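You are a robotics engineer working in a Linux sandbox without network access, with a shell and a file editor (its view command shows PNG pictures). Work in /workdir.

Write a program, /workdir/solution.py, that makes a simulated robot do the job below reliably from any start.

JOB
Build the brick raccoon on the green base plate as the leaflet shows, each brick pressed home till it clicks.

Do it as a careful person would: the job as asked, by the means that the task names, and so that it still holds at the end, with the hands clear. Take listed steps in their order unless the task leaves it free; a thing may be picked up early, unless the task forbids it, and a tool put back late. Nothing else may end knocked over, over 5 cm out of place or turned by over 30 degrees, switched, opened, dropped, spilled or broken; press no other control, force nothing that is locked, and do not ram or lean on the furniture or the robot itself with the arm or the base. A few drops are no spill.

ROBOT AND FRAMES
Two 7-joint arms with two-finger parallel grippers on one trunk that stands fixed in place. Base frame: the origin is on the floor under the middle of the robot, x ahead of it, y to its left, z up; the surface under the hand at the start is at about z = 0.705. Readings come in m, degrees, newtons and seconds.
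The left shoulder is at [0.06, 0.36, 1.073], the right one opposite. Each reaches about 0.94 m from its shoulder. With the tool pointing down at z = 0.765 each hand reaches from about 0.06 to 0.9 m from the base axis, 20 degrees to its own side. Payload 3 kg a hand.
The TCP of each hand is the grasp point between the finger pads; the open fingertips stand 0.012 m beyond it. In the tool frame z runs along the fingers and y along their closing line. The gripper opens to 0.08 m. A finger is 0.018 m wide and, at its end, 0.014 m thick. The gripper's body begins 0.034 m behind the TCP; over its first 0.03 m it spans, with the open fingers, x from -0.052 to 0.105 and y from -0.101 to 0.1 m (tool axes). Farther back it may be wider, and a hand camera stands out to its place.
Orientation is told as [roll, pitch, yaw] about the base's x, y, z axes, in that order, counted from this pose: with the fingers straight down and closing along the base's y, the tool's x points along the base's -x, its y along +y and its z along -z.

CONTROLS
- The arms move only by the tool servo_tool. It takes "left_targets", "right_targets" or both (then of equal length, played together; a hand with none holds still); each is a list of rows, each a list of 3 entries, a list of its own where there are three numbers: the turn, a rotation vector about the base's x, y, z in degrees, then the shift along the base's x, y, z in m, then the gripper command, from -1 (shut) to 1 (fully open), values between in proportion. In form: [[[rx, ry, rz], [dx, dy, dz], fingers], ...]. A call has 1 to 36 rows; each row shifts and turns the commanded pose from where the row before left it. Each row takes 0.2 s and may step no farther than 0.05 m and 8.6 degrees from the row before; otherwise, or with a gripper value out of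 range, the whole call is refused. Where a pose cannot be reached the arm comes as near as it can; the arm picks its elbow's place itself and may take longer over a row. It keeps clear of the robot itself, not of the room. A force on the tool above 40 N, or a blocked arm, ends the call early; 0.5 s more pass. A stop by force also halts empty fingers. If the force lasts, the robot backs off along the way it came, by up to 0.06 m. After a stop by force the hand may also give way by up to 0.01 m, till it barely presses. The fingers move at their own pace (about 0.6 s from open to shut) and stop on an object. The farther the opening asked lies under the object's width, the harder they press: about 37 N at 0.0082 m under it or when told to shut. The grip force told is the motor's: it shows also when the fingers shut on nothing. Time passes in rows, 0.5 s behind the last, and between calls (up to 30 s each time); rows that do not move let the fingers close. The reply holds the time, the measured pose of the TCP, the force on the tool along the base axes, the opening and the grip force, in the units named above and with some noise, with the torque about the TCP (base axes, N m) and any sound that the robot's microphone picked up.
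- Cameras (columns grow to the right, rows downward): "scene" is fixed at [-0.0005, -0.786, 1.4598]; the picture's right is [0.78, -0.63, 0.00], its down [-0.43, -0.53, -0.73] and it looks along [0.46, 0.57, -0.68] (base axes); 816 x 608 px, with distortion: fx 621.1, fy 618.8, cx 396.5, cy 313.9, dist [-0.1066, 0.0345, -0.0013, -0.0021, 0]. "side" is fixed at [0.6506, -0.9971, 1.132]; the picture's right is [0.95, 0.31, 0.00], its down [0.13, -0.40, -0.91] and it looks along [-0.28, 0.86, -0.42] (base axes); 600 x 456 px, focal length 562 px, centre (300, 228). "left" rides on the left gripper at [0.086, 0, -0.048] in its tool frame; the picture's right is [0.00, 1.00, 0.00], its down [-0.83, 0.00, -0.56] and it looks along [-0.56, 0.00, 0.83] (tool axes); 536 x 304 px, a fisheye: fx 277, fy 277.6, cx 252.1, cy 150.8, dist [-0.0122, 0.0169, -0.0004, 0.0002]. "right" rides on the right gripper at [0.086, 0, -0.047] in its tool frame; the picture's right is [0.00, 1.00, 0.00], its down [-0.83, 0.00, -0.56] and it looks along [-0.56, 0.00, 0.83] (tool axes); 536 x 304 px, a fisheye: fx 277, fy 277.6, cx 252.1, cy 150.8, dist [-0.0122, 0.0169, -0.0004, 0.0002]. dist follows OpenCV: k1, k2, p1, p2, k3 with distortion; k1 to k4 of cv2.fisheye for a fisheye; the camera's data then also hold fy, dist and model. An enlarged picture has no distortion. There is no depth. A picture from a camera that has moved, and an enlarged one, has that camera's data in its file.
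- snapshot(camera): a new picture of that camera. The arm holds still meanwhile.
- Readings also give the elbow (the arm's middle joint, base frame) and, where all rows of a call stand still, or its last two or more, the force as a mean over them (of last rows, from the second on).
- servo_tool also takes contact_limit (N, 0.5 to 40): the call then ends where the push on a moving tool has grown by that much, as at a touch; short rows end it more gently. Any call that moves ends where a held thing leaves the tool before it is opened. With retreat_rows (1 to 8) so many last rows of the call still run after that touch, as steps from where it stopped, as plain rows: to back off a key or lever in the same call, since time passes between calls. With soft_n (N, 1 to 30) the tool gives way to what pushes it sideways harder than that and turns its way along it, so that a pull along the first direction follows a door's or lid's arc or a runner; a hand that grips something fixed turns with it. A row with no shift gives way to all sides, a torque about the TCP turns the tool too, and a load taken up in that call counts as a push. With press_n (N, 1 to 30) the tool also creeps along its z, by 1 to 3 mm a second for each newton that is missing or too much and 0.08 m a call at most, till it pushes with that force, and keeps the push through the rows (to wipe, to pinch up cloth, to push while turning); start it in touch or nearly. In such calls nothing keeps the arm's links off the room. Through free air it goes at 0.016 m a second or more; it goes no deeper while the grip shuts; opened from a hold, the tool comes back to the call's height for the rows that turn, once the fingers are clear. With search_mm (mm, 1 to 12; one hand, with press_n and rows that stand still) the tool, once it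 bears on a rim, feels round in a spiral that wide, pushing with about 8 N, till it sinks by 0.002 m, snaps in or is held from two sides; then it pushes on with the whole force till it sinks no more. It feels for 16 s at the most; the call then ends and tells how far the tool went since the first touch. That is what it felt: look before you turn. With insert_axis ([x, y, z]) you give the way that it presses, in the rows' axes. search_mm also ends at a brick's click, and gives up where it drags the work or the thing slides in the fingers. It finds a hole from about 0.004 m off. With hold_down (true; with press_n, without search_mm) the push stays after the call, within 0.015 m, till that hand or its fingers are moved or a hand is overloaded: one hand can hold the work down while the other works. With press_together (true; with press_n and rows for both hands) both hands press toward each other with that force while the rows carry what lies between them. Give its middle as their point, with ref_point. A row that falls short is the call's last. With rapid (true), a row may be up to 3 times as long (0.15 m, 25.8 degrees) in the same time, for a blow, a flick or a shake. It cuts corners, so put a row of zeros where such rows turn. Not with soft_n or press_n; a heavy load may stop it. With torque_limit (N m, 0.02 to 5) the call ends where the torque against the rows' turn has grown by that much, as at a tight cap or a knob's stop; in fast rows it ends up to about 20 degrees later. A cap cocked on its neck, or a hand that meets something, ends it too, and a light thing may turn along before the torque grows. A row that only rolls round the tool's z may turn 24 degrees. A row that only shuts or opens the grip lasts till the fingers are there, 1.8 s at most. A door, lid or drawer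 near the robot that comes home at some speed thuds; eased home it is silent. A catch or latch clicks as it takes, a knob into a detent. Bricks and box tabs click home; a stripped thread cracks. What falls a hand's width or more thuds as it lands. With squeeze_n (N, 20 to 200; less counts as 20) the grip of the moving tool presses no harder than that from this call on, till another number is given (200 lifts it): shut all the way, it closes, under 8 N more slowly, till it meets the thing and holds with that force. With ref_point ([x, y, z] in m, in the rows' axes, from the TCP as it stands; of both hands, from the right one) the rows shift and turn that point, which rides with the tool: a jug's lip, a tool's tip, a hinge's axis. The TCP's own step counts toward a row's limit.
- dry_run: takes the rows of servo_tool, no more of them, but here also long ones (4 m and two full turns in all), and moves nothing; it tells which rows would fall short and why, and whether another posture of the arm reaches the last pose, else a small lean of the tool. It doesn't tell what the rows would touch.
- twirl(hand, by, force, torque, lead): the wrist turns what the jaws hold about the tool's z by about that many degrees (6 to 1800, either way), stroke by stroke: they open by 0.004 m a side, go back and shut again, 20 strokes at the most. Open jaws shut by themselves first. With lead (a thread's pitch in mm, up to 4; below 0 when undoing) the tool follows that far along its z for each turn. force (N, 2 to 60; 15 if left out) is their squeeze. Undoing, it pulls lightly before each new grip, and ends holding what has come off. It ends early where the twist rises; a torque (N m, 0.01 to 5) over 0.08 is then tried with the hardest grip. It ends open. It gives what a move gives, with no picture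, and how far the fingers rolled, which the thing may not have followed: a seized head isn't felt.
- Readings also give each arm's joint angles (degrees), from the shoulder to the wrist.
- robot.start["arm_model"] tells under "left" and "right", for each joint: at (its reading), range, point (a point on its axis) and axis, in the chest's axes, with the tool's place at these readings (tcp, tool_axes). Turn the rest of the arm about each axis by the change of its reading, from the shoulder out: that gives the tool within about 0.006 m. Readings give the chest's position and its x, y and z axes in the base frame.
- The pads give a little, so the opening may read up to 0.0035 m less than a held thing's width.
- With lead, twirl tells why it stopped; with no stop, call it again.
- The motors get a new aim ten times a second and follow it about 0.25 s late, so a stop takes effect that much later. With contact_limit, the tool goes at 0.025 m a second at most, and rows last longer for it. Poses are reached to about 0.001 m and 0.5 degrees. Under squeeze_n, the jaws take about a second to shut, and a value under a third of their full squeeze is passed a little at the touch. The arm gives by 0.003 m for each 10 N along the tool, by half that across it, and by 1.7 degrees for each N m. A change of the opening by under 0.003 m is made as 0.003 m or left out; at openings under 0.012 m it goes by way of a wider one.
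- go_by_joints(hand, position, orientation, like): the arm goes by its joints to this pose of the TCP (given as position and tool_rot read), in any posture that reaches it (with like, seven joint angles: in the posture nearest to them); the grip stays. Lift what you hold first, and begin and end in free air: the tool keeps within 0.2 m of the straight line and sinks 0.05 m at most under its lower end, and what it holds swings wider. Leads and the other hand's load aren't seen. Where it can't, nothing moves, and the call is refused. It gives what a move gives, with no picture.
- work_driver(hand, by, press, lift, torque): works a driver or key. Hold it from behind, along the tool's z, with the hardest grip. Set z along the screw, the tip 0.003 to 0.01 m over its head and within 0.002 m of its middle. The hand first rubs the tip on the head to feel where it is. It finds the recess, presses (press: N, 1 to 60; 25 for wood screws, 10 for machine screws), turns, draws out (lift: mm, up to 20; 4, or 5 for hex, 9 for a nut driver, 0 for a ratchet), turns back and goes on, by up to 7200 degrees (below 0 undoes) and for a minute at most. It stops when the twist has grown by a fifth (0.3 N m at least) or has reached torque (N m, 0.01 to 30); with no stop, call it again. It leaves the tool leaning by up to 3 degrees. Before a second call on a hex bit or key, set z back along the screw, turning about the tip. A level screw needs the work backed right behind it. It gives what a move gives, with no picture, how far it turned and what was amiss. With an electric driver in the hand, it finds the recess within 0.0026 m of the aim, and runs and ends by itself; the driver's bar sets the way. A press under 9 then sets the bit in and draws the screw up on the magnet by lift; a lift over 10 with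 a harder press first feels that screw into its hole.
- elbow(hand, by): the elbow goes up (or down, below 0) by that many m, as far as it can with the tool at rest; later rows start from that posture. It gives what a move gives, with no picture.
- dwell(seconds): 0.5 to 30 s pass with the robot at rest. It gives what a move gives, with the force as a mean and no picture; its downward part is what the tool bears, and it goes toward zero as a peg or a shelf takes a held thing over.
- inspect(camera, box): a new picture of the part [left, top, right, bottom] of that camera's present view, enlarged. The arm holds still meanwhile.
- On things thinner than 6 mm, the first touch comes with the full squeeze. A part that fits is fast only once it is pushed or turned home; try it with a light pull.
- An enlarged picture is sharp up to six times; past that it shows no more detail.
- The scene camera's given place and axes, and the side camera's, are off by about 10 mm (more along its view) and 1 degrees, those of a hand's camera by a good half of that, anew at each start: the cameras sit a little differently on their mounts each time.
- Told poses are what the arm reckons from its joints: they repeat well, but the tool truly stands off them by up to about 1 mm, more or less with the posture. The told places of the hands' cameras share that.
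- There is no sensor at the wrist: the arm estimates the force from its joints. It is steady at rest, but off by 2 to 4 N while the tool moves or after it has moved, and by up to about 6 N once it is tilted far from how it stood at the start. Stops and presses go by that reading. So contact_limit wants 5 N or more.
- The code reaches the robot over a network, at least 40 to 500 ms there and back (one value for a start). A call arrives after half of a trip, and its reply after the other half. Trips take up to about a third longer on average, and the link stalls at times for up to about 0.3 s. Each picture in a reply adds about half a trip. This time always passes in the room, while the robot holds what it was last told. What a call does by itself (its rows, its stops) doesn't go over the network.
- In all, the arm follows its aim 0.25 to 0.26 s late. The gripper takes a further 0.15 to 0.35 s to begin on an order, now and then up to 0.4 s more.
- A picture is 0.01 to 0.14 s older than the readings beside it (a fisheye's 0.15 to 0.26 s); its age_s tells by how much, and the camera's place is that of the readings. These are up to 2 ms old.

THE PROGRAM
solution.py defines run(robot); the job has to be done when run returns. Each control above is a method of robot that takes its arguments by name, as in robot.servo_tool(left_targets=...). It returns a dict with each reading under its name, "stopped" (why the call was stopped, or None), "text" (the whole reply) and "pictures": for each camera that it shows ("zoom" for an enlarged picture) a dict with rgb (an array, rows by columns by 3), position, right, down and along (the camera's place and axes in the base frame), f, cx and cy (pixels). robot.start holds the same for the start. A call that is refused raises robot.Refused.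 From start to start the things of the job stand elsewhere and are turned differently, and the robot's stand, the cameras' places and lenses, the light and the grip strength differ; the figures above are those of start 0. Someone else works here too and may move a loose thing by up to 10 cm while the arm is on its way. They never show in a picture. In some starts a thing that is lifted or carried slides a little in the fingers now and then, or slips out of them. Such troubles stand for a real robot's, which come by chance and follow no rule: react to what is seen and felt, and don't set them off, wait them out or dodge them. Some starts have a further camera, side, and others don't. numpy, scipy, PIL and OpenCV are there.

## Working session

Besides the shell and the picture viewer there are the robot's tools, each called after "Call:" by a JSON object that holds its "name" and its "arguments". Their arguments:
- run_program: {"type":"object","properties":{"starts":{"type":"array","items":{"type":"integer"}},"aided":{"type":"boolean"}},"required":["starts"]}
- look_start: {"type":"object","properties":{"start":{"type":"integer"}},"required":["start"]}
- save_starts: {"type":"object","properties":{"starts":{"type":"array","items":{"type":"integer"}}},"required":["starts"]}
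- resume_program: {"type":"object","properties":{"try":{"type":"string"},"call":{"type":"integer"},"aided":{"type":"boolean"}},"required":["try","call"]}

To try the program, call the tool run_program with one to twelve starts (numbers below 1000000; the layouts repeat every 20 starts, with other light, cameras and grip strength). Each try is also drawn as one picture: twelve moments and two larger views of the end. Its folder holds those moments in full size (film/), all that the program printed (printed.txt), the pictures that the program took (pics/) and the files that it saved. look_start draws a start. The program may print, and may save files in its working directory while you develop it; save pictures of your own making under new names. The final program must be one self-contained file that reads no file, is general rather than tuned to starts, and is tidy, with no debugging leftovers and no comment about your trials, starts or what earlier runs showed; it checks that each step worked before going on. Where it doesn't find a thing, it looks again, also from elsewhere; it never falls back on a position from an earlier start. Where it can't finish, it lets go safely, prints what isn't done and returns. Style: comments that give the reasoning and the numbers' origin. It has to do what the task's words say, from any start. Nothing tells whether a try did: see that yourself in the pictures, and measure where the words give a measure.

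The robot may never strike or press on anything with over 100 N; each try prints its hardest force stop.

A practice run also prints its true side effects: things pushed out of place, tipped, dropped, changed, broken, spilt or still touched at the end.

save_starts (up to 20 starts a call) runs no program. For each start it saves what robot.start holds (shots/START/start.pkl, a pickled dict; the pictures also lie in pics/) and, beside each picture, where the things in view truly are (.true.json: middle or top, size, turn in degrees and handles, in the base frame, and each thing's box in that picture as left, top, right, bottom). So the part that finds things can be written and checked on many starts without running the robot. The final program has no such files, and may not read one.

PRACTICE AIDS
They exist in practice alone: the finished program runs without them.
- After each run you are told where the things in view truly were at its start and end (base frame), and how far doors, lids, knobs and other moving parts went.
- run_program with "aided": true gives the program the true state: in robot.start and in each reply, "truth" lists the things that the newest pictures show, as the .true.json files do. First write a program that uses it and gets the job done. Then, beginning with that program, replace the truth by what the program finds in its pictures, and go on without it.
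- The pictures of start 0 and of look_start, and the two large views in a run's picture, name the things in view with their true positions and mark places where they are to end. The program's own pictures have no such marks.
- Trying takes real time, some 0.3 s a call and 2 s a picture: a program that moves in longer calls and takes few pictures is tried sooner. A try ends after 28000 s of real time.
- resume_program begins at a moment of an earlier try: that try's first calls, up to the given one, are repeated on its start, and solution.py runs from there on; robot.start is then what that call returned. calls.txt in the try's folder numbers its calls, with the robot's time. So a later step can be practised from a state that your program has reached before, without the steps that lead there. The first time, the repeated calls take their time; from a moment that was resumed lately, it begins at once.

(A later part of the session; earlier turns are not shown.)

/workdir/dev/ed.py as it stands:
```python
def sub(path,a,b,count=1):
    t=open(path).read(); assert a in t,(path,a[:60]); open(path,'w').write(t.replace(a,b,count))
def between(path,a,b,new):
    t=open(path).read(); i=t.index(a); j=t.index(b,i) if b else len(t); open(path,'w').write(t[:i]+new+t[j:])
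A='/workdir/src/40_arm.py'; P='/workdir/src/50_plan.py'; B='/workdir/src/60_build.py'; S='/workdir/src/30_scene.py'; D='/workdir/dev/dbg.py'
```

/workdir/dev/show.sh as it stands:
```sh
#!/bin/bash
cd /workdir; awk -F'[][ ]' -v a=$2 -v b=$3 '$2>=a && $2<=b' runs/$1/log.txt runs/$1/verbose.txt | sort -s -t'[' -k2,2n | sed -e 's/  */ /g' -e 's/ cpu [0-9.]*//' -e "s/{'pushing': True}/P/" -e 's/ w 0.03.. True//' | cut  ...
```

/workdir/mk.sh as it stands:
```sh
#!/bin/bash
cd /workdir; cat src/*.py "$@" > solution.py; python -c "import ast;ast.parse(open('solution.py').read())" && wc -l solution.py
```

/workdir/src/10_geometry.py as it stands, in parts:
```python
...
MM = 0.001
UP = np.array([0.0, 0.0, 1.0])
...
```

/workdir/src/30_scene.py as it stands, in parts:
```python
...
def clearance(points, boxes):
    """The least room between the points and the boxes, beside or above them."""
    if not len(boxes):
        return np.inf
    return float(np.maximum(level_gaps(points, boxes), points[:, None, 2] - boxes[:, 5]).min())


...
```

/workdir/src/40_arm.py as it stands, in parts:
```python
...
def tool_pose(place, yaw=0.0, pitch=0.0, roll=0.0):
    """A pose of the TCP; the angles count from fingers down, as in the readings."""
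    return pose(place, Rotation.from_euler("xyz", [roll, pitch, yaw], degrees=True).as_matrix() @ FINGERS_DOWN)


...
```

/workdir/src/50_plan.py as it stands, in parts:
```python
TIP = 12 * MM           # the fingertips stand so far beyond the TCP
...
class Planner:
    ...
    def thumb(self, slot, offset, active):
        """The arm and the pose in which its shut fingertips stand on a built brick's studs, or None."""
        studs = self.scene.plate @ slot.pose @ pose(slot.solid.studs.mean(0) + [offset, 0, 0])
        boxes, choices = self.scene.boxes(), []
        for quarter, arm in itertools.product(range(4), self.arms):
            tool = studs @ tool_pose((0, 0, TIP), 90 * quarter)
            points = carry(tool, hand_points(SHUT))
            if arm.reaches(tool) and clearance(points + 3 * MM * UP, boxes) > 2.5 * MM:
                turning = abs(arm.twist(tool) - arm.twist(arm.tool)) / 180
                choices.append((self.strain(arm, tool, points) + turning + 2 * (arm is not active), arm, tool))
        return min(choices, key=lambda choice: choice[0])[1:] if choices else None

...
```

```bash
cd /workdir && cat runs/022_start108/printed.txt; grep -v " elbow \|notice\|held q" runs/022_start108/log.txt | sed -e 's/  */ /g' -e 's/ cpu [0-9.]*//' | cut -c1-220
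```

```text
[432 0s] wound True [-105.5, -27.1, 140.4, 125.0, 29.6, 36.7, -62.1]
[434 868s] go_by_joints {'hand': 'left', 'position': [0.4203, 0.5004, 1.0496], 'orientation': [0.1, -0.2, 0.0], 'like': [-21, -27, 0, 149, 0, 58, -21]} [-22, -26, 0, 149, 0, 57, -21] [0.4206, 0.5006, 1.0494] 
[435 870s] wound False [-21.9, -27.2, 0.7, 149.3, 0.2, 57.9, -21.4]
[435 870s] == FILL step 8: grey 2x6 at stud -1
[435 870s] PLAN step 8: grey 2x6 at stud -1 -> ('left', 'grey', '2x6', '(0.4181 0.3534 0.7097 y89.5)', 'grip', [0.0, 0.0, 19.5], 'open 41', 'cost 0.0', 'slot')
[437 874s] PLAN step 8: grey 2x6 at stud -1 -> ('left', 'grey', '2x6', '(0.4185 0.3537 0.7099 y89.5)', 'grip', [0.0, 0.0, 19.5], 'open 41', 'cost 0.0', 'slot')
[440 882s] pick True w 0.0307
[442 886s] track {} ('q 0.72', '(0.5168 0.0630 0.7051 y-75.8)', 'tilt', [0.19, 0.05], 'last 0.00')
[444 889s] track {} ('q 0.75', '(0.5167 0.0628 0.7053 y-75.8)', 'tilt', [0.26, 0.12], 'last 0.00')
[453 901s] PRESS False BLOCKED 2x6 at (-0.1 0.0) 3.3|8 3.2|12 3.2|16 3.1|8 3.1|1 drift (-0.2 0.3)
[456 904s] track {} ('q 0.57', '(0.5177 0.0625 0.7059 y-75.5)', 'tilt', [0.21, 0.02], 'last 0.28')
[467 920s] PRESS True taken None at (-0.3 -0.3) 4.2|9 4.2|13 4.1|17 4.0|23 3.9|27 3.9|29 3.7|31 3.6|33 1.1|29 1.1|0 drift (-0.9 0.5)
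[468 922s] THUMB step 8: grey 2x6 at stud -1 True
[469 922s] track {} ('q 0.79', '(0.5190 0.0616 0.7054 y-75.6)', 'tilt', [0.16, 0.12], 'last 0.87')
[469 922s] finish True joined 18 built 18 
[469 922s] == FILL step 9: black slope at stud -3
[469 922s] PLAN step 9: black slope at stud -3 -> ('left', 'black', 'slope', '(0.5389 0.5433 0.7046 y177.2)', 'grip', [0.0, 0.0, 19.5], 'open 41', 'cost 0.5', 'SHIFT (0.5340 0.3016 0.7098 y-137.8)')
[471 928s] PLAN step 9: black slope at stud -3 -> ('left', 'black', 'slope', '(0.5395 0.5435 0.7043 y177.5)', 'grip', [0.0, 0.0, 19.5], 'open 41', 'cost 0.5', 'SHIFT (0.5340 0.3016 0.7098 y-137.5)')
[474 935s] pick True w 0.031
[480 945s] PLAN step 9: black slope at stud -3 -> ('left', 'black', 'slope', '(0.5340 0.3016 0.7098 y-137.5)', 'grip', [0.0, 0.0, 19.5], 'open 41', 'cost 0.0', 'slot')
[482 952s] PLAN step 9: black slope at stud -3 -> ('left', 'black', 'slope', '(0.5336 0.3011 0.7094 y-137.4)', 'grip', [0.0, 0.0, 19.5], 'open 41', 'cost 0.0', 'slot')
[485 959s] pick True w 0.031
[487 962s] track {} ('q 0.74', '(0.5189 0.0616 0.7056 y-75.6)', 'tilt', [0.2, 0.11], 'last 0.84')
[489 966s] track {} ('q 0.75', '(0.5188 0.0616 0.7055 y-75.6)', 'tilt', [0.17, 0.15], 'last 0.77')
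[494 974s] PRESS False taken slope at (-0.4 0.1) 2.9|8 2.0|10 2.0|6 2.0|1 drift (-0.3 -0.0)
[497 976s] track {} ('q 0.73', '(0.5187 0.0621 0.7055 y-75.9)', 'tilt', [0.18, 0.13], 'last 0.51')
[502 986s] PRESS True taken None at (0.0 -0.4) 2.6|9 1.4|10 1.1|14 1.2|2 drift (-0.5 -0.3)
[503 987s] THUMB step 9: black slope at stud -3 True
[504 987s] track {} ('q 0.74', '(0.5189 0.0620 0.7053 y-75.9)', 'tilt', [0.2, 0.14], 'last 0.78')
[504 987s] finish True joined 19 built 19 
[504 987s] == FILL step 9: black slope at stud +1
[504 987s] PLAN step 9: black slope at stud +1 -> ('right', 'black', 'slope', '(0.4725 -0.2596 0.7096 y93.7)', 'grip', [0.0, 0.0, 19.5], 'open 41', 'cost 0.1', 'slot')
[507 996s] PLAN step 9: black slope at stud +1 -> ('right', 'black', 'slope', '(0.4732 -0.2591 0.7092 y94.2)', 'grip', [0.0, 0.0, 19.5], 'open 41', 'cost 0.1', 'slot')
[510 1003s] pick True w 0.031
[512 1007s] track {} ('q 0.74', '(0.5186 0.0610 0.7051 y-75.8)', 'tilt', [-0.14, 0.15], 'last 0.89')
[514 1010s] track {} ('q 0.76', '(0.5187 0.0608 0.7055 y-75.8)', 'tilt', [-0.18, 0.11], 'last 0.50')
[523 1023s] PRESS False taken slope at (0.1 -0.4) 2.9|5 2.7|9 1.1|10 1.0|3 1.0|1 drift (-0.0 -0.7)
[526 1026s] track {} ('q 0.72', '(0.5194 0.0610 0.7054 y-75.9)', 'tilt', [-0.23, 0.12], 'last 0.55')
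[532 1036s] PRESS True taken None at (0.4 -0.2) 2.0|3 1.9|7 1.1|10 0.8|14 0.9|0 drift (0.1 -0.8)
[533 1037s] THUMB step 9: black slope at stud +1 True
[534 1037s] track {} ('q 0.77', '(0.5203 0.0618 0.7051 y-75.8)', 'tilt', [-0.2, 0.16], 'last 0.83')
[534 1037s] finish True joined 20 built 20 
```

```bash
cd /workdir/dev && python - <<'E'
from ed import *
sub(P,"tool = studs @ tool_pose((0, 0, TIP), 90 * quarter)","tool = studs @ tool_pose((0, 0, TIP + MM), 90 * quarter)      # by touch, they reach 1 mm farther")
sub(P,"clearance(points + 3 * MM * UP, boxes) > 2.5 * MM","clearance(points + 2 * MM * UP, boxes) > 2.5 * MM")
E
cd .. && ./mk.sh dev/dbg.py
```

```text
1836 solution.py
```

Call:
{"name": "run_program", "arguments": {"starts": [112,113,114,115,116,117,118,119]}}

```text
start 112: the program ran to its end; ended at 881 s after 504 calls; force stops 0; side effects: none; picture: runs/023_start112/film.png
truly, at the start (base frame, m): green base plate middle [0.658, 0.077, 0.71], turned 28.0 degrees; black two-by-three brick middle [0.64, -0.203, 0.722], turned -91.0 degrees; black two-by-three brick middle [0.676, -0.272, 0.722], turned -121.0 degrees; grey two-by-two brick middle [0.579, 0.321, 0.722], turned 87.0 degrees; grey two-by-six brick middle [0.531, -0.146, 0.722], turned -176.0 degrees; black two-by-two brick middle [0.529, 0.282, 0.722], turned -84.0 degrees; grey two-by-two brick middle [0.653, 0.582, 0.717], turned 13.0 degrees; white two-by-two brick middle [0.514, -0.472, 0.717], turned 139.0 degrees; grey two-by-two brick middle [0.664, -0.347, 0.722], turned 175.0 degrees; grey two-by-two brick middle [0.641, -0.128, 0.722], turned -94.0 degrees; grey two-by-two sloped brick middle [0.524, 0.417, 0.722], turned 177.0 degrees;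 white two-by-two brick middle [0.577, 0.26, 0.722], turned 89.0 degrees; grey two-by-two sloped brick middle [0.571, -0.349, 0.722], turned -127.0 degrees; black two-by-two sloped brick middle [0.573, -0.259, 0.722], turned 94.0 degrees; white two-by-six brick middle [0.642, 0.291, 0.722], turned -89.0 degrees; black two-by-two brick middle [0.529, -0.06, 0.717], turned -173.0 degrees
truly, at the end (base frame, m): green base plate middle [0.663, 0.078, 0.71], turned 26.0 degrees; black two-by-three brick middle [0.703, 0.107, 0.723], turned -64.0 degrees; black two-by-three brick middle [0.645, 0.079, 0.723], turned -64.0 degrees; grey two-by-two brick middle [0.649, 0.071, 0.761], turned -64.0 degrees; grey two-by-six brick middle [0.678, 0.086, 0.838], turned -154.0 degrees; black two-by-two brick middle [0.706, 0.1, 0.819], turned -64.0 degrees; grey two-by-two brick middle [0.606, 0.05, 0.762], turned -154.0 degrees; white two-by-two brick middle [0.678, 0.086, 0.781], turned 116.0 degrees; grey two-by-two brick middle [0.678, 0.086, 0.819], turned 116.0 degrees; grey two-by-two brick middle [0.606, 0.05, 0.723], turned -154.0 degrees; grey two-by-two sloped brick middle [0.706, 0.1, 0.781], turned 26.0 degrees; white two-by-two brick middle [0.678, 0.086, 0.761], turned -64.0 degrees; grey two-by-two sloped brick middle [0.649, 0.071, 0.781], turned -154.0 degrees; black two-by-two sloped brick middle [0.649, 0.071, 0.858], turned 26.0 degrees; white two-by-six brick middle [0.678, 0.086, 0.8], turned 26.0 degrees; black two-by-two brick middle [0.606, 0.05, 0.742], turned 116.0 degrees
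The raccoon is built; all its bricks have clicked.

start 113: the program ran to its end; ended at 989 s after 557 calls; force stops 0; side effects: none; picture: runs/023_start113/film.png
truly, at the start (base frame, m): green base plate middle [0.638, -0.093, 0.71], turned -27.0 degrees; black two-by-three brick middle [0.64, -0.303, 0.722], turned -91.0 degrees; black two-by-three brick middle [0.649, -0.382, 0.722], turned -148.0 degrees; grey two-by-two brick middle [0.587, 0.272, 0.722], turned 8.0 degrees; grey two-by-six brick middle [0.437, -0.172, 0.717], turned -99.0 degrees; black two-by-two brick middle [0.616, 0.497, 0.717], turned 126.0 degrees; grey two-by-two brick middle [0.515, 0.436, 0.717], turned 16.0 degrees; white two-by-two brick middle [0.535, -0.515, 0.717], turned 135.0 degrees; grey two-by-two brick middle [0.493, -0.015, 0.717], turned 136.0 degrees; grey two-by-two brick middle [0.497, -0.128, 0.717], turned -103.0 degrees; grey two-by-two sloped brick middle [0.432, 0.37, 0.717], turned -133.0 degrees; white two-by-two brick middle [0.52, 0.359, 0.722], turned -64.0 degrees; grey two-by-two sloped brick middle [0.541, -0.215, 0.722], turned 23.0 degrees; black two-by-two sloped brick middle [0.558, -0.355, 0.722], turned 17.0 degrees; white two-by-six brick middle [0.642, 0.191, 0.722], turned -89.0 degrees; black two-by-two brick middle [0.625, -0.221, 0.722], turned 19.0 degrees
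truly, at the end (base frame, m): green base plate middle [0.643, -0.091, 0.71], turned -28.0 degrees; black two-by-three brick middle [0.689, -0.106, 0.723], turned -118.0 degrees; black two-by-three brick middle [0.633, -0.076, 0.723], turned -118.0 degrees; grey two-by-two brick middle [0.587, -0.06, 0.761], turned -28.0 degrees; grey two-by-six brick middle [0.657, -0.098, 0.838], turned -28.0 degrees; black two-by-two brick middle [0.629, -0.083, 0.819], turned 62.0 degrees; grey two-by-two brick middle [0.629, -0.083, 0.762], turned -28.0 degrees; white two-by-two brick middle [0.657, -0.098, 0.781], turned -118.0 degrees; grey two-by-two brick middle [0.685, -0.114, 0.762], turned 62.0 degrees; grey two-by-two brick middle [0.587, -0.06, 0.723], turned 62.0 degrees; grey two-by-two sloped brick middle [0.629, -0.083, 0.781], turned 152.0 degrees; white two-by-two brick middle [0.657, -0.098, 0.762], turned -118.0 degrees; grey two-by-two sloped brick middle [0.685, -0.113, 0.781], turned -29.0 degrees; black two-by-two sloped brick middle [0.587, -0.06, 0.781], turned 152.0 degrees; white two-by-six brick middle [0.657, -0.098, 0.8], turned -28.0 degrees; black two-by-two brick middle [0.587, -0.06, 0.742], turned -118.0 degrees
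The raccoon is built; all its bricks have clicked.

start 114: the program ran to its end; ended at 1033 s after 621 calls; force stops 0; side effects: none; picture: runs/023_start114/film.png
truly, at the start (base frame, m): green base plate middle [0.74, -0.028, 0.71], turned 123.0 degrees; black two-by-three brick middle [0.74, -0.303, 0.722], turned -91.0 degrees; black two-by-three brick middle [0.675, -0.446, 0.722], turned -171.0 degrees; grey two-by-two brick middle [0.679, 0.221, 0.722], turned 87.0 degrees; grey two-by-six brick middle [0.593, -0.282, 0.722], turned 69.0 degrees; black two-by-two brick middle [0.602, 0.159, 0.722], turned -116.0 degrees; grey two-by-two brick middle [0.533, 0.288, 0.717], turned 48.0 degrees; white two-by-two brick middle [0.729, -0.551, 0.717], turned -126.0 degrees; grey two-by-two brick middle [0.531, 0.055, 0.717], turned -68.0 degrees; grey two-by-two brick middle [0.612, -0.126, 0.717], turned -47.0 degrees; grey two-by-two sloped brick middle [0.609, 0.463, 0.717], turned 35.0 degrees; white two-by-two brick middle [0.609, 0.24, 0.722], turned -37.0 degrees; grey two-by-two sloped brick middle [0.578, -0.571, 0.717], turned 150.0 degrees; black two-by-two sloped brick middle [0.673, -0.359, 0.722], turned 94.0 degrees; white two-by-six brick middle [0.742, 0.191, 0.722], turned -89.0 degrees; black two-by-two brick middle [0.745, -0.445, 0.722], turned 127.0 degrees
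truly, at the end (base frame, m): green base plate middle [0.752, -0.027, 0.71], turned 124.0 degrees; black two-by-three brick middle [0.718, 0.008, 0.723], turned -146.0 degrees; black two-by-three brick middle [0.754, -0.045, 0.723], turned -146.0 degrees; grey two-by-two brick middle [0.788, -0.08, 0.761], turned -146.0 degrees; grey two-by-six brick middle [0.744, -0.013, 0.838], turned 124.0 degrees; black two-by-two brick middle [0.725, 0.013, 0.819], turned -146.0 degrees; grey two-by-two brick middle [0.743, -0.014, 0.819], turned 34.0 degrees; white two-by-two brick middle [0.743, -0.014, 0.762], turned -146.0 degrees; grey two-by-two brick middle [0.725, 0.013, 0.762], turned -146.0 degrees; grey two-by-two brick middle [0.788, -0.08, 0.723], turned 34.0 degrees; grey two-by-two sloped brick middle [0.725, 0.013, 0.781], turned 124.0 degrees; white two-by-two brick middle [0.743, -0.014, 0.781], turned -56.0 degrees; grey two-by-two sloped brick middle [0.761, -0.04, 0.781], turned -56.0 degrees; black two-by-two sloped brick middle [0.788, -0.08, 0.781], turned -56.0 degrees; white two-by-six brick middle [0.743, -0.014, 0.8], turned -56.0 degrees; black two-by-two brick middle [0.788, -0.08, 0.742], turned -56.0 degrees
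The raccoon is built; all its bricks have clicked.

start 115: the program ran to its end; ended at 1176 s after 616 calls; force stops 1, the hardest at 40 N; side effects: none; picture: runs/023_start115/film.png
truly, at the start (base frame, m): green base plate middle [0.522, 0.06, 0.71], turned 77.0 degrees; black two-by-three brick middle [0.535, -0.274, 0.722], turned 81.0 degrees; black two-by-three brick middle [0.563, -0.361, 0.722], turned -155.0 degrees; grey two-by-two brick middle [0.479, 0.321, 0.722], turned 87.0 degrees; grey two-by-six brick middle [0.39, 0.076, 0.717], turned 180.0 degrees; black two-by-two brick middle [0.537, 0.569, 0.717], turned -104.0 degrees; grey two-by-two brick middle [0.438, 0.439, 0.722], turned 175.0 degrees; white two-by-two brick middle [0.389, -0.273, 0.722], turned 141.0 degrees; grey two-by-two brick middle [0.394, -0.445, 0.717], turned -98.0 degrees; grey two-by-two brick middle [0.503, -0.125, 0.722], turned -54.0 degrees; grey two-by-two sloped brick middle [0.366, 0.53, 0.717], turned 8.0 degrees; white two-by-two brick middle [0.329, 0.434, 0.717], turned -171.0 degrees; grey two-by-two sloped brick middle [0.496, -0.449, 0.717], turned -42.0 degrees; black two-by-two sloped brick middle [0.473, -0.259, 0.722], turned 94.0 degrees; white two-by-six brick middle [0.542, 0.291, 0.722], turned -89.0 degrees; black two-by-two brick middle [0.444, -0.144, 0.722], turned -121.0 degrees
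truly, at the end (base frame, m): green base plate middle [0.534, 0.055, 0.71], turned 78.0 degrees; black two-by-three brick middle [0.532, 0.007, 0.723], turned 168.0 degrees; black two-by-three brick middle [0.545, 0.069, 0.723], turned -12.0 degrees; grey two-by-two brick middle [0.524, 0.008, 0.762], turned -12.0 degrees; grey two-by-six brick middle [0.531, 0.04, 0.742], turned 78.0 degrees; black two-by-two brick middle [0.547, 0.118, 0.742], turned 78.0 degrees; grey two-by-two brick middle [0.538, 0.071, 0.762], turned 168.0 degrees; white two-by-two brick middle [0.531, 0.04, 0.781], turned 168.0 degrees; grey two-by-two brick middle [0.548, 0.118, 0.761], turned -102.0 degrees; grey two-by-two brick middle [0.531, 0.039, 0.819], turned -12.0 degrees; grey two-by-two sloped brick middle [0.538, 0.071, 0.781], turned 78.0 degrees; white two-by-two brick middle [0.531, 0.04, 0.762], turned 78.0 degrees; grey two-by-two sloped brick middle [0.524, 0.008, 0.781], turned -102.0 degrees; black two-by-two sloped brick middle [0.548, 0.118, 0.781], turned 78.0 degrees; white two-by-six brick middle [0.531, 0.039, 0.8], turned -102.0 degrees; black two-by-two brick middle [0.525, 0.008, 0.819], turned -102.0 degrees
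Not finished: a joint has not clicked.

start 116: the program ran to its end; ended at 1036 s after 542 calls; force stops 0; side effects: none; picture: runs/023_start116/film.png
truly, at the start (base frame, m): green base plate middle [0.724, 0.123, 0.71], turned 53.0 degrees; black two-by-three brick middle [0.74, -0.153, 0.722], turned -91.0 degrees; black two-by-three brick middle [0.563, -0.006, 0.717], turned -19.0 degrees; grey two-by-two brick middle [0.694, 0.358, 0.722], turned -79.0 degrees; grey two-by-six brick middle [0.567, 0.099, 0.717], turned 141.0 degrees; black two-by-two brick middle [0.722, 0.498, 0.722], turned 115.0 degrees; grey two-by-two brick middle [0.711, 0.589, 0.717], turned -165.0 degrees; white two-by-two brick middle [0.683, -0.381, 0.717], turned -179.0 degrees; grey two-by-two brick middle [0.672, -0.081, 0.722], turned -87.0 degrees; grey two-by-two brick middle [0.607, -0.079, 0.722], turned 98.0 degrees; grey two-by-two sloped brick middle [0.628, 0.587, 0.717], turned -12.0 degrees; white two-by-two brick middle [0.641, 0.306, 0.722], turned 9.0 degrees; grey two-by-two sloped brick middle [0.763, -0.23, 0.722], turned -176.0 degrees; black two-by-two sloped brick middle [0.683, -0.228, 0.722], turned -125.0 degrees; white two-by-six brick middle [0.742, 0.341, 0.722], turned -89.0 degrees; black two-by-two brick middle [0.596, -0.426, 0.717], turned 22.0 degrees
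truly, at the end (base frame, m): green base plate middle [0.736, 0.117, 0.71], turned 51.0 degrees; black two-by-three brick middle [0.752, 0.124, 0.723], turned -39.0 degrees; black two-by-three brick middle [0.712, 0.074, 0.723], turned -39.0 degrees; grey two-by-two brick middle [0.706, 0.079, 0.761], turned 141.0 degrees; grey two-by-six brick middle [0.726, 0.104, 0.742], turned 51.0 degrees; black two-by-two brick middle [0.776, 0.167, 0.742], turned 51.0 degrees; grey two-by-two brick middle [0.776, 0.167, 0.761], turned 51.0 degrees; white two-by-two brick middle [0.726, 0.104, 0.781], turned -129.0 degrees; grey two-by-two brick middle [0.746, 0.129, 0.761], turned -128.0 degrees; grey two-by-two brick middle [0.726, 0.104, 0.819], turned 141.0 degrees; grey two-by-two sloped brick middle [0.706, 0.079, 0.781], turned -129.0 degrees; white two-by-two brick middle [0.726, 0.104, 0.761], turned -129.0 degrees; grey two-by-two sloped brick middle [0.746, 0.129, 0.781], turned 51.0 degrees; black two-by-two sloped brick middle [0.746, 0.129, 0.858], turned -129.0 degrees; white two-by-six brick middle [0.726, 0.104, 0.8], turned -129.0 degrees; black two-by-two brick middle [0.706, 0.079, 0.819], turned 52.0 degrees
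The raccoon is built; all its bricks have clicked.

start 117: the program ran to its end; ended at 1022 s after 578 calls; force stops 0; side effects: none; picture: runs/023_start117/film.png
truly, at the start (base frame, m): green base plate middle [0.602, -0.022, 0.71], turned -68.0 degrees; black two-by-three brick middle [0.59, -0.253, 0.722], turned -91.0 degrees; black two-by-three brick middle [0.399, -0.488, 0.717], turned -86.0 degrees; grey two-by-two brick middle [0.529, 0.271, 0.722], turned 87.0 degrees; grey two-by-six brick middle [0.486, -0.179, 0.722], turned 22.0 degrees; black two-by-two brick middle [0.579, 0.517, 0.717], turned -102.0 degrees; grey two-by-two brick middle [0.481, 0.391, 0.722], turned -9.0 degrees; white two-by-two brick middle [0.602, -0.386, 0.722], turned 56.0 degrees; grey two-by-two brick middle [0.401, -0.03, 0.717], turned -160.0 degrees; grey two-by-two brick middle [0.438, 0.049, 0.717], turned -28.0 degrees; grey two-by-two sloped brick middle [0.501, 0.202, 0.722], turned 167.0 degrees; white two-by-two brick middle [0.389, 0.137, 0.717], turned -163.0 degrees; grey two-by-two sloped brick middle [0.481, -0.41, 0.722], turned 115.0 degrees; black two-by-two sloped brick middle [0.517, -0.326, 0.722], turned -29.0 degrees; white two-by-six brick middle [0.591, 0.241, 0.722], turned -89.0 degrees; black two-by-two brick middle [0.478, -0.007, 0.717], turned 169.0 degrees
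truly, at the end (base frame, m): green base plate middle [0.613, -0.028, 0.71], turned -68.0 degrees; black two-by-three brick middle [0.611, -0.046, 0.723], turned -158.0 degrees; black two-by-three brick middle [0.587, 0.013, 0.723], turned -158.0 degrees; grey two-by-two brick middle [0.607, -0.013, 0.819], turned 22.0 degrees; grey two-by-six brick middle [0.607, -0.013, 0.839], turned 112.0 degrees; black two-by-two brick middle [0.619, -0.043, 0.819], turned 112.0 degrees; grey two-by-two brick middle [0.637, -0.087, 0.762], turned 22.0 degrees; white two-by-two brick middle [0.607, -0.013, 0.761], turned 22.0 degrees; grey two-by-two brick middle [0.594, 0.016, 0.762], turned -68.0 degrees; grey two-by-two brick middle [0.637, -0.087, 0.723], turned 22.0 degrees; grey two-by-two sloped brick middle [0.595, 0.016, 0.781], turned 112.0 degrees; white two-by-two brick middle [0.607, -0.013, 0.781], turned 112.0 degrees; grey two-by-two sloped brick middle [0.619, -0.043, 0.781], turned -68.0 degrees; black two-by-two sloped brick middle [0.637, -0.087, 0.781], turned -68.0 degrees; white two-by-six brick middle [0.607, -0.013, 0.8], turned -68.0 degrees; black two-by-two brick middle [0.637, -0.087, 0.742], turned -158.0 degrees
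Not finished: a joint has not clicked.

start 118: the program ran to its end; ended at 910 s after 565 calls; force stops 0; side effects: none; picture: runs/023_start118/film.png
truly, at the start (base frame, m): green base plate middle [0.697, -0.062, 0.71], turned 28.0 degrees; black two-by-three brick middle [0.69, -0.303, 0.722], turned -91.0 degrees; black two-by-three brick middle [0.679, -0.429, 0.722], turned -179.0 degrees; grey two-by-two brick middle [0.629, 0.221, 0.722], turned 87.0 degrees; grey two-by-six brick middle [0.582, -0.231, 0.722], turned -168.0 degrees; black two-by-two brick middle [0.644, 0.471, 0.717], turned 160.0 degrees; grey two-by-two brick middle [0.602, 0.367, 0.722], turned -171.0 degrees; white two-by-two brick middle [0.48, -0.461, 0.717], turned -54.0 degrees; grey two-by-two brick middle [0.536, -0.002, 0.717], turned 18.0 degrees; grey two-by-two brick middle [0.537, -0.081, 0.717], turned -79.0 degrees; grey two-by-two sloped brick middle [0.563, 0.454, 0.717], turned 118.0 degrees; white two-by-two brick middle [0.579, 0.171, 0.722], turned -18.0 degrees; grey two-by-two sloped brick middle [0.537, -0.402, 0.722], turned -64.0 degrees; black two-by-two sloped brick middle [0.623, -0.359, 0.722], turned 94.0 degrees; white two-by-six brick middle [0.691, 0.191, 0.722], turned -89.0 degrees; black two-by-two brick middle [0.54, -0.142, 0.717], turned -100.0 degrees
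truly, at the end (base frame, m): green base plate middle [0.711, -0.064, 0.71], turned 24.0 degrees; black two-by-three brick middle [0.751, -0.037, 0.723], turned -66.0 degrees; black two-by-three brick middle [0.693, -0.064, 0.723], turned -66.0 degrees; grey two-by-two brick middle [0.653, -0.091, 0.762], turned -156.0 degrees; grey two-by-six brick middle [0.726, -0.058, 0.838], turned -156.0 degrees; black two-by-two brick middle [0.697, -0.071, 0.819], turned -66.0 degrees; grey two-by-two brick middle [0.726, -0.058, 0.819], turned 115.0 degrees; white two-by-two brick middle [0.726, -0.058, 0.781], turned -156.0 degrees; grey two-by-two brick middle [0.755, -0.044, 0.761], turned 24.0 degrees; grey two-by-two brick middle [0.653, -0.091, 0.723], turned -66.0 degrees; grey two-by-two sloped brick middle [0.697, -0.071, 0.781], turned -156.0 degrees; white two-by-two brick middle [0.726, -0.058, 0.761], turned -66.0 degrees; grey two-by-two sloped brick middle [0.755, -0.044, 0.781], turned 24.0 degrees; black two-by-two sloped brick middle [0.755, -0.045, 0.858], turned -156.0 degrees; white two-by-six brick middle [0.726, -0.058, 0.8], turned 24.0 degrees; black two-by-two brick middle [0.653, -0.091, 0.742], turned -156.0 degrees
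The raccoon is built; all its bricks have clicked.

start 119: the program ran to its end; ended at 972 s after 598 calls; force stops 0; side effects: none; picture: runs/023_start119/film.png
truly, at the start (base frame, m): green base plate middle [0.695, 0.045, 0.71], turned -155.0 degrees; black two-by-three brick middle [0.69, -0.253, 0.722], turned -91.0 degrees; black two-by-three brick middle [0.586, -0.187, 0.722], turned 132.0 degrees; grey two-by-two brick middle [0.629, 0.271, 0.722], turned 87.0 degrees; grey two-by-six brick middle [0.695, -0.18, 0.722], turned 154.0 degrees; black two-by-two brick middle [0.528, 0.5, 0.717], turned 32.0 degrees; grey two-by-two brick middle [0.486, 0.346, 0.717], turned 176.0 degrees; white two-by-two brick middle [0.627, -0.371, 0.722], turned 87.0 degrees; grey two-by-two brick middle [0.524, -0.091, 0.717], turned -44.0 degrees; grey two-by-two brick middle [0.541, 0.079, 0.717], turned 162.0 degrees; grey two-by-two sloped brick middle [0.707, 0.542, 0.717], turned 53.0 degrees; white two-by-two brick middle [0.627, 0.21, 0.722], turned 89.0 degrees; grey two-by-two sloped brick middle [0.557, -0.284, 0.722], turned 155.0 degrees; black two-by-two sloped brick middle [0.623, -0.309, 0.722], turned 94.0 degrees; white two-by-six brick middle [0.692, 0.241, 0.722], turned -89.0 degrees; black two-by-two brick middle [0.705, -0.386, 0.722], turned 173.0 degrees
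truly, at the end (base frame, m): green base plate middle [0.707, 0.043, 0.71], turned -155.0 degrees; black two-by-three brick middle [0.667, 0.015, 0.723], turned -65.0 degrees; black two-by-three brick middle [0.725, 0.042, 0.723], turned 115.0 degrees; grey two-by-two brick middle [0.721, 0.05, 0.761], turned 25.0 degrees; grey two-by-six brick middle [0.692, 0.036, 0.838], turned 25.0 degrees; black two-by-two brick middle [0.765, 0.07, 0.742], turned 25.0 degrees; grey two-by-two brick middle [0.692, 0.036, 0.819], turned 115.0 degrees; white two-by-two brick middle [0.692, 0.036, 0.781], turned 25.0 degrees; grey two-by-two brick middle [0.765, 0.07, 0.761], turned 115.0 degrees; grey two-by-two brick middle [0.765, 0.07, 0.723], turned -65.0 degrees; grey two-by-two sloped brick middle [0.663, 0.023, 0.781], turned -155.0 degrees; white two-by-two brick middle [0.692, 0.036, 0.761], turned 115.0 degrees; grey two-by-two sloped brick middle [0.721, 0.05, 0.781], turned 25.0 degrees; black two-by-two sloped brick middle [0.722, 0.05, 0.858], turned -155.0 degrees; white two-by-six brick middle [0.692, 0.036, 0.8], turned -155.0 degrees; black two-by-two brick middle [0.663, 0.023, 0.819], turned 115.0 degrees
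The raccoon is built; all its bricks have clicked.
```

```bash
cd /workdir && python dev/sum.py 023 | cut -c1-250
```

```text
== 023_start112 fills 20 clicks 20 blocked 0 taken-noclick 1 shifts 2 elbow 21 | The raccoon is built; all its bricks have clicked.
    [42 108s] servo right 2 {'contact_limit': 9} pos [0.6396, -0.2035, 0.7453] F [-0.7, -0.3, 2.1] w 0.0409 stopped in row 1 (right hand): the force on the tool changed by as much as was asked; the commanded pose now lies on the row's
    [43 110s] pick False w 0.0409
    [47 121s] SEARCH done, missing 0
    [203 397s] held q 0.54 [-1. 0.38 0.49] mm rot [ 0. 0. -0.] cpu 0.2
    [282 534s] held q 0.56 [-0.1 -0.08 -1.27] mm rot [-0. 0. 0.] cpu 0.2
    [284 537s] held q 0.57 [-0.16 -0.13 -0.08] mm rot [ 0. -0. -0.01] cpu 0.2
    [442 787s] PRESS False taken 2x6 at (-0.4 -0.3) 2.9|6 2.9|9 2.8|11 2.8|15 2.7|18 2.5|22 2.3|26 2.2|28 2.1|30 -2.1|25 -1.9|1 -1.8|2 drift (0.2 -0.2)
    [460 807s] THUMB step 8: grey 2x6 at stud -1 True
== 023_start113 fills 20 clicks 20 blocked 3 taken-noclick 0 shifts 2 elbow 19 | The raccoon is built; all its bricks have clicked.
    [42 110s] servo right 2 {'contact_limit': 9} pos [0.6398, -0.3016, 0.7418] F [-1.2, -2.0, -0.9] w 0.041 stopped in row 1 (right hand): the force on the tool changed by as much as was asked; the commanded pose now lies on the row's
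    [43 111s] pick False w 0.041
    [47 122s] SEARCH done, missing 0
== 023_start114 fills 20 clicks 20 blocked 3 taken-noclick 2 shifts 4 elbow 12 | The raccoon is built; all its bricks have clicked.
    [314 570s] held q 0.56 [ 0.13 0.03 -0.68] mm rot [ 0. -0. -0.] cpu 0.2
    [334 600s] held q 0.92 [-0.96 -0.09 7.27] mm rot [-0. -0. 0.01] cpu 0.3
    [339 610s] REGRIP put aside
    [346 622s] held q 0.90 [-0.46 -0.34 4.22] mm rot [-0. -0. 0.] cpu 0.2
    [396 695s] held q 0.89 [-1.36 -0.54 1.71] mm rot [ 0.01 4.12 -0.02] cpu 0.2
    [465 801s] PRESS False taken 2x2 at (0.0 -0.6) 4.3|8 4.3|11 4.3|15 4.3|17 4.2|20 4.1|23 3.5|26 3.1|28 3.0|30 3.1|32 3.1|34 3.0|6 3.0|1 drift (0.3 -0.8)
    [483 824s] THUMB step 7: black 2x2 at stud +1 False
    [499 843s] THUMB step 7: black 2x2 at stud +1 False
    [502 850s] finish False joined 16 built 16 DOUBT
    [541 901s] PRESS False taken 2x6 at (-0.1 0.1) 3.7|4 3.6|8 3.5|12 3.4|16 3.2|19 3.2|23 2.8|25 1.7|26 -0.6|26 -0.9|29 -1.0|31 -1.1|32 -2.1|32 -1.8|1 -1.5|-1 drift (0.4 -0.1)
    [559 922s] THUMB step 8: grey 2x6 at stud -1 True
== 023_start115 fills 20 clicks 22 blocked 2 taken-noclick 7 shifts 1 elbow 18 | Not finished: a joint has not clicked.
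    [308 637s] servo left 2 {'contact_limit': 8} pos [0.4518, 0.2693, 0.7295] F [-0.4, -0.3, 0.4] w 0.0307 stopped in row 2 (left hand): the force on the tool changed by as much as was asked; the commanded pose now lies on the row's l
    [455 922s] PRESS False taken 2x6 at (-0.3 0.4) 3.7|9 3.6|13 3.5|18 3.4|21 3.2|26 3.1|29 3.0|32 2.9|33 2.8|7 2.9|1 drift (-0.8 0.5)
    [469 942s] THUMB step 8: grey 2x6 at stud -1 True
    [481 973s] held q 0.86 [ 0.5 0.22 -0.91] mm rot [-0. -4.12 0.01] cpu 0.2
    [502 1002s] PRESS False taken slope at (-0.2 -0.1) 3.2|7 2.8|11 1.7|13 1.7|18 1.6|23 1.5|28 1.4|30 1.4|32 1.0|33 1.0|4 1.0|4 drift (-0.1 0.2)
    [516 1022s] servo left 2 {} pos [0.5183, 0.004, 0.8815] F [-1.0, 0.1, 2.9] w 0.0101 heard: click, pop, pop, pop | stopped in row 2 (left hand): the force on the tool passed its limit at 40 N (the readings are from after the stop);
    [518 1025s] THUMB step 9: black slope at stud -3 False
    [531 1043s] PRESS False taken None at (0.2 0.3) 0.3|2 0.2|8 0.2|12 0.2|16 0.1|20 0.1|24 0.1|28 0.1|30 -0.0|34 0.3|2 0.4|1 drift (-0.2 0.6)
    [532 1045s] THUMB step 9: black slope at stud -3 False
    [532 1045s] finish True joined 16 built 19 DOUBT
    [544 1062s] PRESS False taken None at (-0.3 0.7) 0.3|2 0.2|7 0.2|12 0.2|15 0.1|19 0.1|24 0.1|27 0.1|32 0.1|34 0.3|3 0.4|1 drift (-0.7 1.6)
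    [545 1063s] THUMB step 9: black slope at stud -3 False
    [553 1075s] THUMB step 8: grey 2x6 at stud -1 True
    [553 1075s] THUMB step 7: black 2x2 at stud +1 False
    [553 1075s] THUMB step 7: black 2x2 at stud -3 False
    [553 1075s] THUMB step 7: grey 2x2 at stud -1 False
    [553 1075s] THUMB step 6: white 2x6 at stud -1 False
    [553 1075s] THUMB step 5: black slope at stud +4 False
    [553 1075s] THUMB step 5: grey slope at stud +1 False
    [553 1075s] THUMB step 5: grey slope at stud -3 False
    [553 1075s] THUMB step 5: white 2x2 at stud -1 False
    [553 1075s] THUMB step 4: grey 2x2 at stud +4 False
    [553 1075s] THUMB step 4: grey 2x2 at stud +1 False
    [553 1075s] THUMB step 4: grey 2x2 at stud -3 False
    [553 1075s] THUMB step 4: white 2x2 at stud -1 False
    [553 1075s] THUMB step 3: black 2x2 at stud +4 False
    [553 1075s] THUMB step 3: grey 2x6 at stud -1 False
    [553 1075s] THUMB step 2: grey 2x2 at stud +4 False
    [553 1075s] THUMB step 2: black 2x3 at stud +1 False
    [553 1075s] THUMB step 2: black 2x3 at stud -3 False
    [553 1075s] FIRM done 17 19
    [573 1108s] finish True joined 18 built 20 DOUBT
    [578 1118s] THUMB step 9: black slope at stud +1 True
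    [590 1136s] PRESS False taken None at (0.2 -0.3) 0.7|3 0.6|7 0.5|11 0.5|16 0.4|19 0.3|24 0.3|28 0.4|31 0.3|33 0.6|3 0.7|1 drift (-0.5 -0.2)
    [591 1137s] THUMB step 9: black slope at stud -3 False
    [602 1153s] PRESS False taken None at (0.3 0.3) 0.7|4 0.7|8 0.7|13 0.7|17 0.7|20 0.7|25 0.6|31 0.6|33 0.6|2 0.7|2 drift (0.2 0.4)
    [614 1170s] PRESS False taken None at (-0.5 0.3) 0.7|3 0.8|9 0.7|13 0.7|16 0.7|21 0.7|25 0.7|31 0.7|34 0.8|5 0.8|2 drift (-0.5 0.4)
    [615 1171s] THUMB step 8: grey 2x6 at stud -1 False
    [615 1171s] THUMB step 7: black 2x2 at stud +1 False
    [615 1171s] THUMB step 7: black 2x2 at stud -3 False
    [615 1171s] THUMB step 7: grey 2x2 at stud -1 False
    [615 1171s] THUMB step 6: white 2x6 at stud -1 False
    [615 1171s] THUMB step 5: black slope at stud +4 False
    [615 1171s] THUMB step 5: grey slope at stud +1 False
    [615 1171s] THUMB step 5: grey slope at stud -3 False
    [615 1171s] THUMB step 5: white 2x2 at stud -1 False
    [615 1171s] THUMB step 4: grey 2x2 at stud +4 False
    [615 1171s] THUMB step 4: grey 2x2 at stud +1 False
    [615 1171s] THUMB step 4: grey 2x2 at stud -3 False
    [615 1171s] THUMB step 4: white 2x2 at stud -1 False
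    [615 1171s] THUMB step 3: black 2x2 at stud +4 False
    [615 1171s] THUMB step 3: grey 2x6 at stud -1 False
    [615 1171s] THUMB step 2: grey 2x2 at stud +4 False
    [615 1171s] THUMB step 2: black 2x3 at stud +1 False
    [615 1171s] THUMB step 2: black 2x3 at stud -3 False
    [615 1171s] FIRM done 19 20
== 023_start116 fills 20 clicks 20 blocked 1 taken-noclick 0 shifts 5 elbow 11 | The raccoon is built; all its bricks have clicked.
    [87 199s] servo left 2 {'contact_limit': 9} pos [0.6803, 0.0028, 0.7364] F [1.6, 0.4, 2.5] w 0.0407 stopped in row 1 (left hand): the force on the tool changed by as much as was asked; the commanded pose now lies on the row's line
    [88 200s] pick False w 0.0407
    [92 212s] SEARCH done, missing 0
    [325 656s] held q 0.52 [-0.92 -0.16 -0.86] mm rot [-0. -0. 0.] cpu 0.2
== 023_start117 fills 20 clicks 22 blocked 0 taken-noclick 5 shifts 0 elbow 11 | Not finished: a joint has not clicked.
    [45 116s] pick False w 0.0407
    [49 124s] SEARCH done, missing 0
    [108 227s] servo right 2 {} pos [0.6267, -0.0799, 0.7308] F [1.4, -0.8, 9.8] w 0.0306 heard: click, pop
    [209 410s] held q 0.57 [-0.02 -0.14 -0.04] mm rot [-0. 0. 0.01] cpu 0.2
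    [265 502s] SEARCH done, missing 0
    [272 535s] held q 0.55 [ 0.71 0.46 -0.84] mm rot [-0. 0. 0.] cpu 0.2
    [274 538s] held q 0.59 [ 0.12 -0.57 0.17] mm rot [ 0. 0. -0.] cpu 0.2
    [436 822s] PRESS False taken 2x6 at (0.0 -0.4) 3.3|8 3.1|11 3.1|14 3.0|18 2.9|21 2.8|25 2.7|30 2.6|32 2.5|34 2.4|6 2.5|1 drift (0.1 -1.1)
    [452 842s] PRESS False taken None at (-0.3 -0.6) 2.2|7 1.9|11 1.8|14 1.7|18 1.8|22 1.8|27 1.8|29 1.8|31 1.7|33 1.7|34 1.8|6 1.9|3 drift (-0.4 -1.0)
    [467 861s] PRESS False taken None at (-0.4 -0.0) 2.1|4 2.1|8 2.1|11 2.0|17 2.0|20 0.2|20 0.2|23 0.2|29 0.2|31 0.1|32 0.1|34 0.4|3 0.4|1 drift (-0.1 -0.4)
    [482 880s] PRESS False taken None at (0.1 -0.5) 2.0|6 1.9|10 2.0|14 1.9|19 1.4|22 -0.5|22 -0.5|26 -0.5|28 -0.5|31 -0.5|32 -0.5|33 -0.5|2 -0.5|2 drift (0.0 -0.1)
    [492 892s] THUMB step 8: grey 2x6 at stud -1 True
    [521 947s] held q 0.83 [ 0.65 0.2 -0.47] mm rot [-0. -4.34 0.01] cpu 0.2
    [535 964s] servo left 2 {} pos [0.6189, -0.0425, 0.8665] F [-6.1, 1.0, 30.7] w 0.0306 heard: pop, pop
    [537 966s] servo left 2 {} pos [0.6194, -0.0435, 0.8659] F [-5.0, 0.7, 32.5] w 0.0306 heard: click, pop, pop
    [541 970s] finish True joined 16 built 20 DOUBT
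    [557 992s] PRESS False taken None at (-0.2 0.2) 0.2|-2 -0.4|2 -0.4|6 -0.4|8 -0.5|12 -0.5|16 -0.6|20 -0.8|23 -0.8|26 -0.8|28 -0.8|30 -1.0|30 -1.0|34 -0.6|-2 -0.6|-2 drift (0.3 0.2)
    [558 992s] THUMB step 9: black slope at stud +1 False
    [569 1007s] THUMB step 9: black slope at stud -3 True
    [576 1016s] THUMB step 8: grey 2x6 at stud -1 True
    [576 1016s] THUMB step 7: black 2x2 at stud +1 False
    [576 1016s] THUMB step 7: black 2x2 at stud -3 False
    [576 1016s] THUMB step 7: grey 2x2 at stud -1 False
    [576 1016s] THUMB step 6: white 2x6 at stud -1 False
    [576 1016s] THUMB step 5: black slope at stud +4 False
    [576 1016s] THUMB step 5: grey slope at stud +1 False
    [576 1016s] THUMB step 5: grey slope at stud -3 False
    [576 1016s] THUMB step 5: white 2x2 at stud -1 False
    [576 1016s] THUMB step 4: grey 2x2 at stud +4 False
    [576 1016s] THUMB step 4: grey 2x2 at stud +1 False
    [576 1016s] THUMB step 4: grey 2x2 at stud -3 False
    [576 1016s] THUMB step 4: white 2x2 at stud -1 False
    [576 1016s] THUMB step 3: black 2x2 at stud +4 False
    [576 1016s] THUMB step 3: grey 2x6 at stud -1 False
    [576 1016s] THUMB step 2: grey 2x2 at stud +4 False
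    [576 1016s] THUMB step 2: black 2x3 at stud +1 False
    [576 1016s] THUMB step 2: black 2x3 at stud -3 False
    [576 1016s] FIRM done 18 20
== 023_start118 fills 20 clicks 20 blocked 2 taken-noclick 3 shifts 1 elbow 9 | The raccoon is built; all its bricks have clicked.
    [174 304s] held q 0.58 [0.47 0.05 0.77] mm rot [ 0.01 3.57 -0.01] cpu 0.3
    [237 404s] servo right 2 {'contact_limit': 8} pos [0.6383, -0.2773, 0.7304] F [0.4, -0.8, 0.6] w 0.0308 stopped in row 2 (right hand): the force on the tool changed by as much as was asked; the commanded pose now lies on the row's
    [264 458s] held q 0.73 [-1.23 0.25 -0.34] mm rot [-0. 1.82 0.01] cpu 0.2
    [266 460s] held q 0.53 [ 0.62 -0.3 -0.51] mm rot [-0. 0. 0.01] cpu 0.2
    [313 537s] held q 0.88 [-2.22 0.71 -0.02] mm rot [-0. 0. -0.] cpu 0.3
    [454 760s] PRESS False taken 2x6 at (-0.3 -0.1) 4.3|6 4.1|10 4.0|14 4.0|17 3.9|19 3.4|23 2.9|25 1.8|27 0.5|27 0.2|29 0.1|30 -0.0|31 -0.2|33 -0.2|1 -0.2|1 drift (0.3 -0.3)
    [488 799s] PRESS False taken None at (0.0 0.1) 2.8|5 2.9|9 2.9|12 2.8|15 2.8|19 1.0|19 1.0|22 1.0|27 1.0|28 1.0|29 1.0|31 1.0|32 0.9|35 1.2|3 1.2|2 drift (0.1 0.2)
    [503 817s] PRESS False taken None at (0.2 0.4) 2.9|6 2.9|10 2.9|13 2.9|17 2.8|20 2.1|22 0.2|24 0.2|27 0.2|30 0.2|32 0.1|34 0.2|2 0.2|1 drift (-0.1 0.5)
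    [514 829s] THUMB step 8: grey 2x6 at stud -1 True
    [525 850s] held q 0.74 [ 0.63 -0.35 -0.28] mm rot [-0. -3.59 0.01] cpu 0.2
== 023_start119 fills 20 clicks 20 blocked 2 taken-noclick 5 shifts 0 elbow 11 | The raccoon is built; all its bricks have clicked.
    [65 153s] SEARCH done, missing 0
    [89 202s] PRESS False taken 2x3 at (0.0 0.4) 3.8|6 3.8|12 3.9|14 3.9|21 3.9|21 3.8|21 3.7|25 3.7|29 3.6|31 2.0|3 2.0|-0 drift (-0.5 0.3)
    [102 216s] THUMB step 2: black 2x3 at stud +1 True
    [248 440s] held q 0.77 [-0.98 0.2 -0.33] mm rot [ 0. 2.11 -0. ] cpu 0.2
    [309 533s] servo left 2 {} pos [0.6575, 0.0224, 0.792] F [-1.5, -0.5, 8.3] w 0.0307 heard: pop
    [476 811s] PRESS False taken 2x6 at (-0.3 -0.1) 3.6|4 3.5|10 3.4|13 3.3|17 3.2|18 3.2|22 3.1|25 2.8|28 2.7|30 2.6|33 2.5|2 2.5|2 drift (-0.4 0.1)
    [494 831s] PRESS False taken None at (0.3 -0.1) 1.0|3 0.9|6 0.9|9 0.9|13 0.9|17 0.9|19 0.9|22 0.9|26 0.9|28 0.9|30 0.9|32 0.8|33 0.9|2 0.9|0 drift (-0.4 0.1)
    [510 849s] PRESS False taken None at (0.4 -0.2) 1.1|2 1.1|6 1.1|10 1.0|12 1.0|16 1.0|20 -0.8|22 -0.8|24 -0.9|27 -0.9|31 -0.9|32 -0.9|34 -0.5|0 -0.5|-0 drift (-0.2 -0.0)
    [528 869s] PRESS False taken None at (-0.0 0.1) 0.8|0 0.8|4 0.8|7 0.7|10 0.7|13 0.5|15 -0.2|18 -0.3|21 -1.7|21 -1.7|25 -1.7|28 -1.7|29 -1.7|33 -1.7|34 -1.5|-1 -0.6|-2 drift (-0.2 -0.5)
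    [539 881s] THUMB step 8: grey 2x6 at stud -1 True
```

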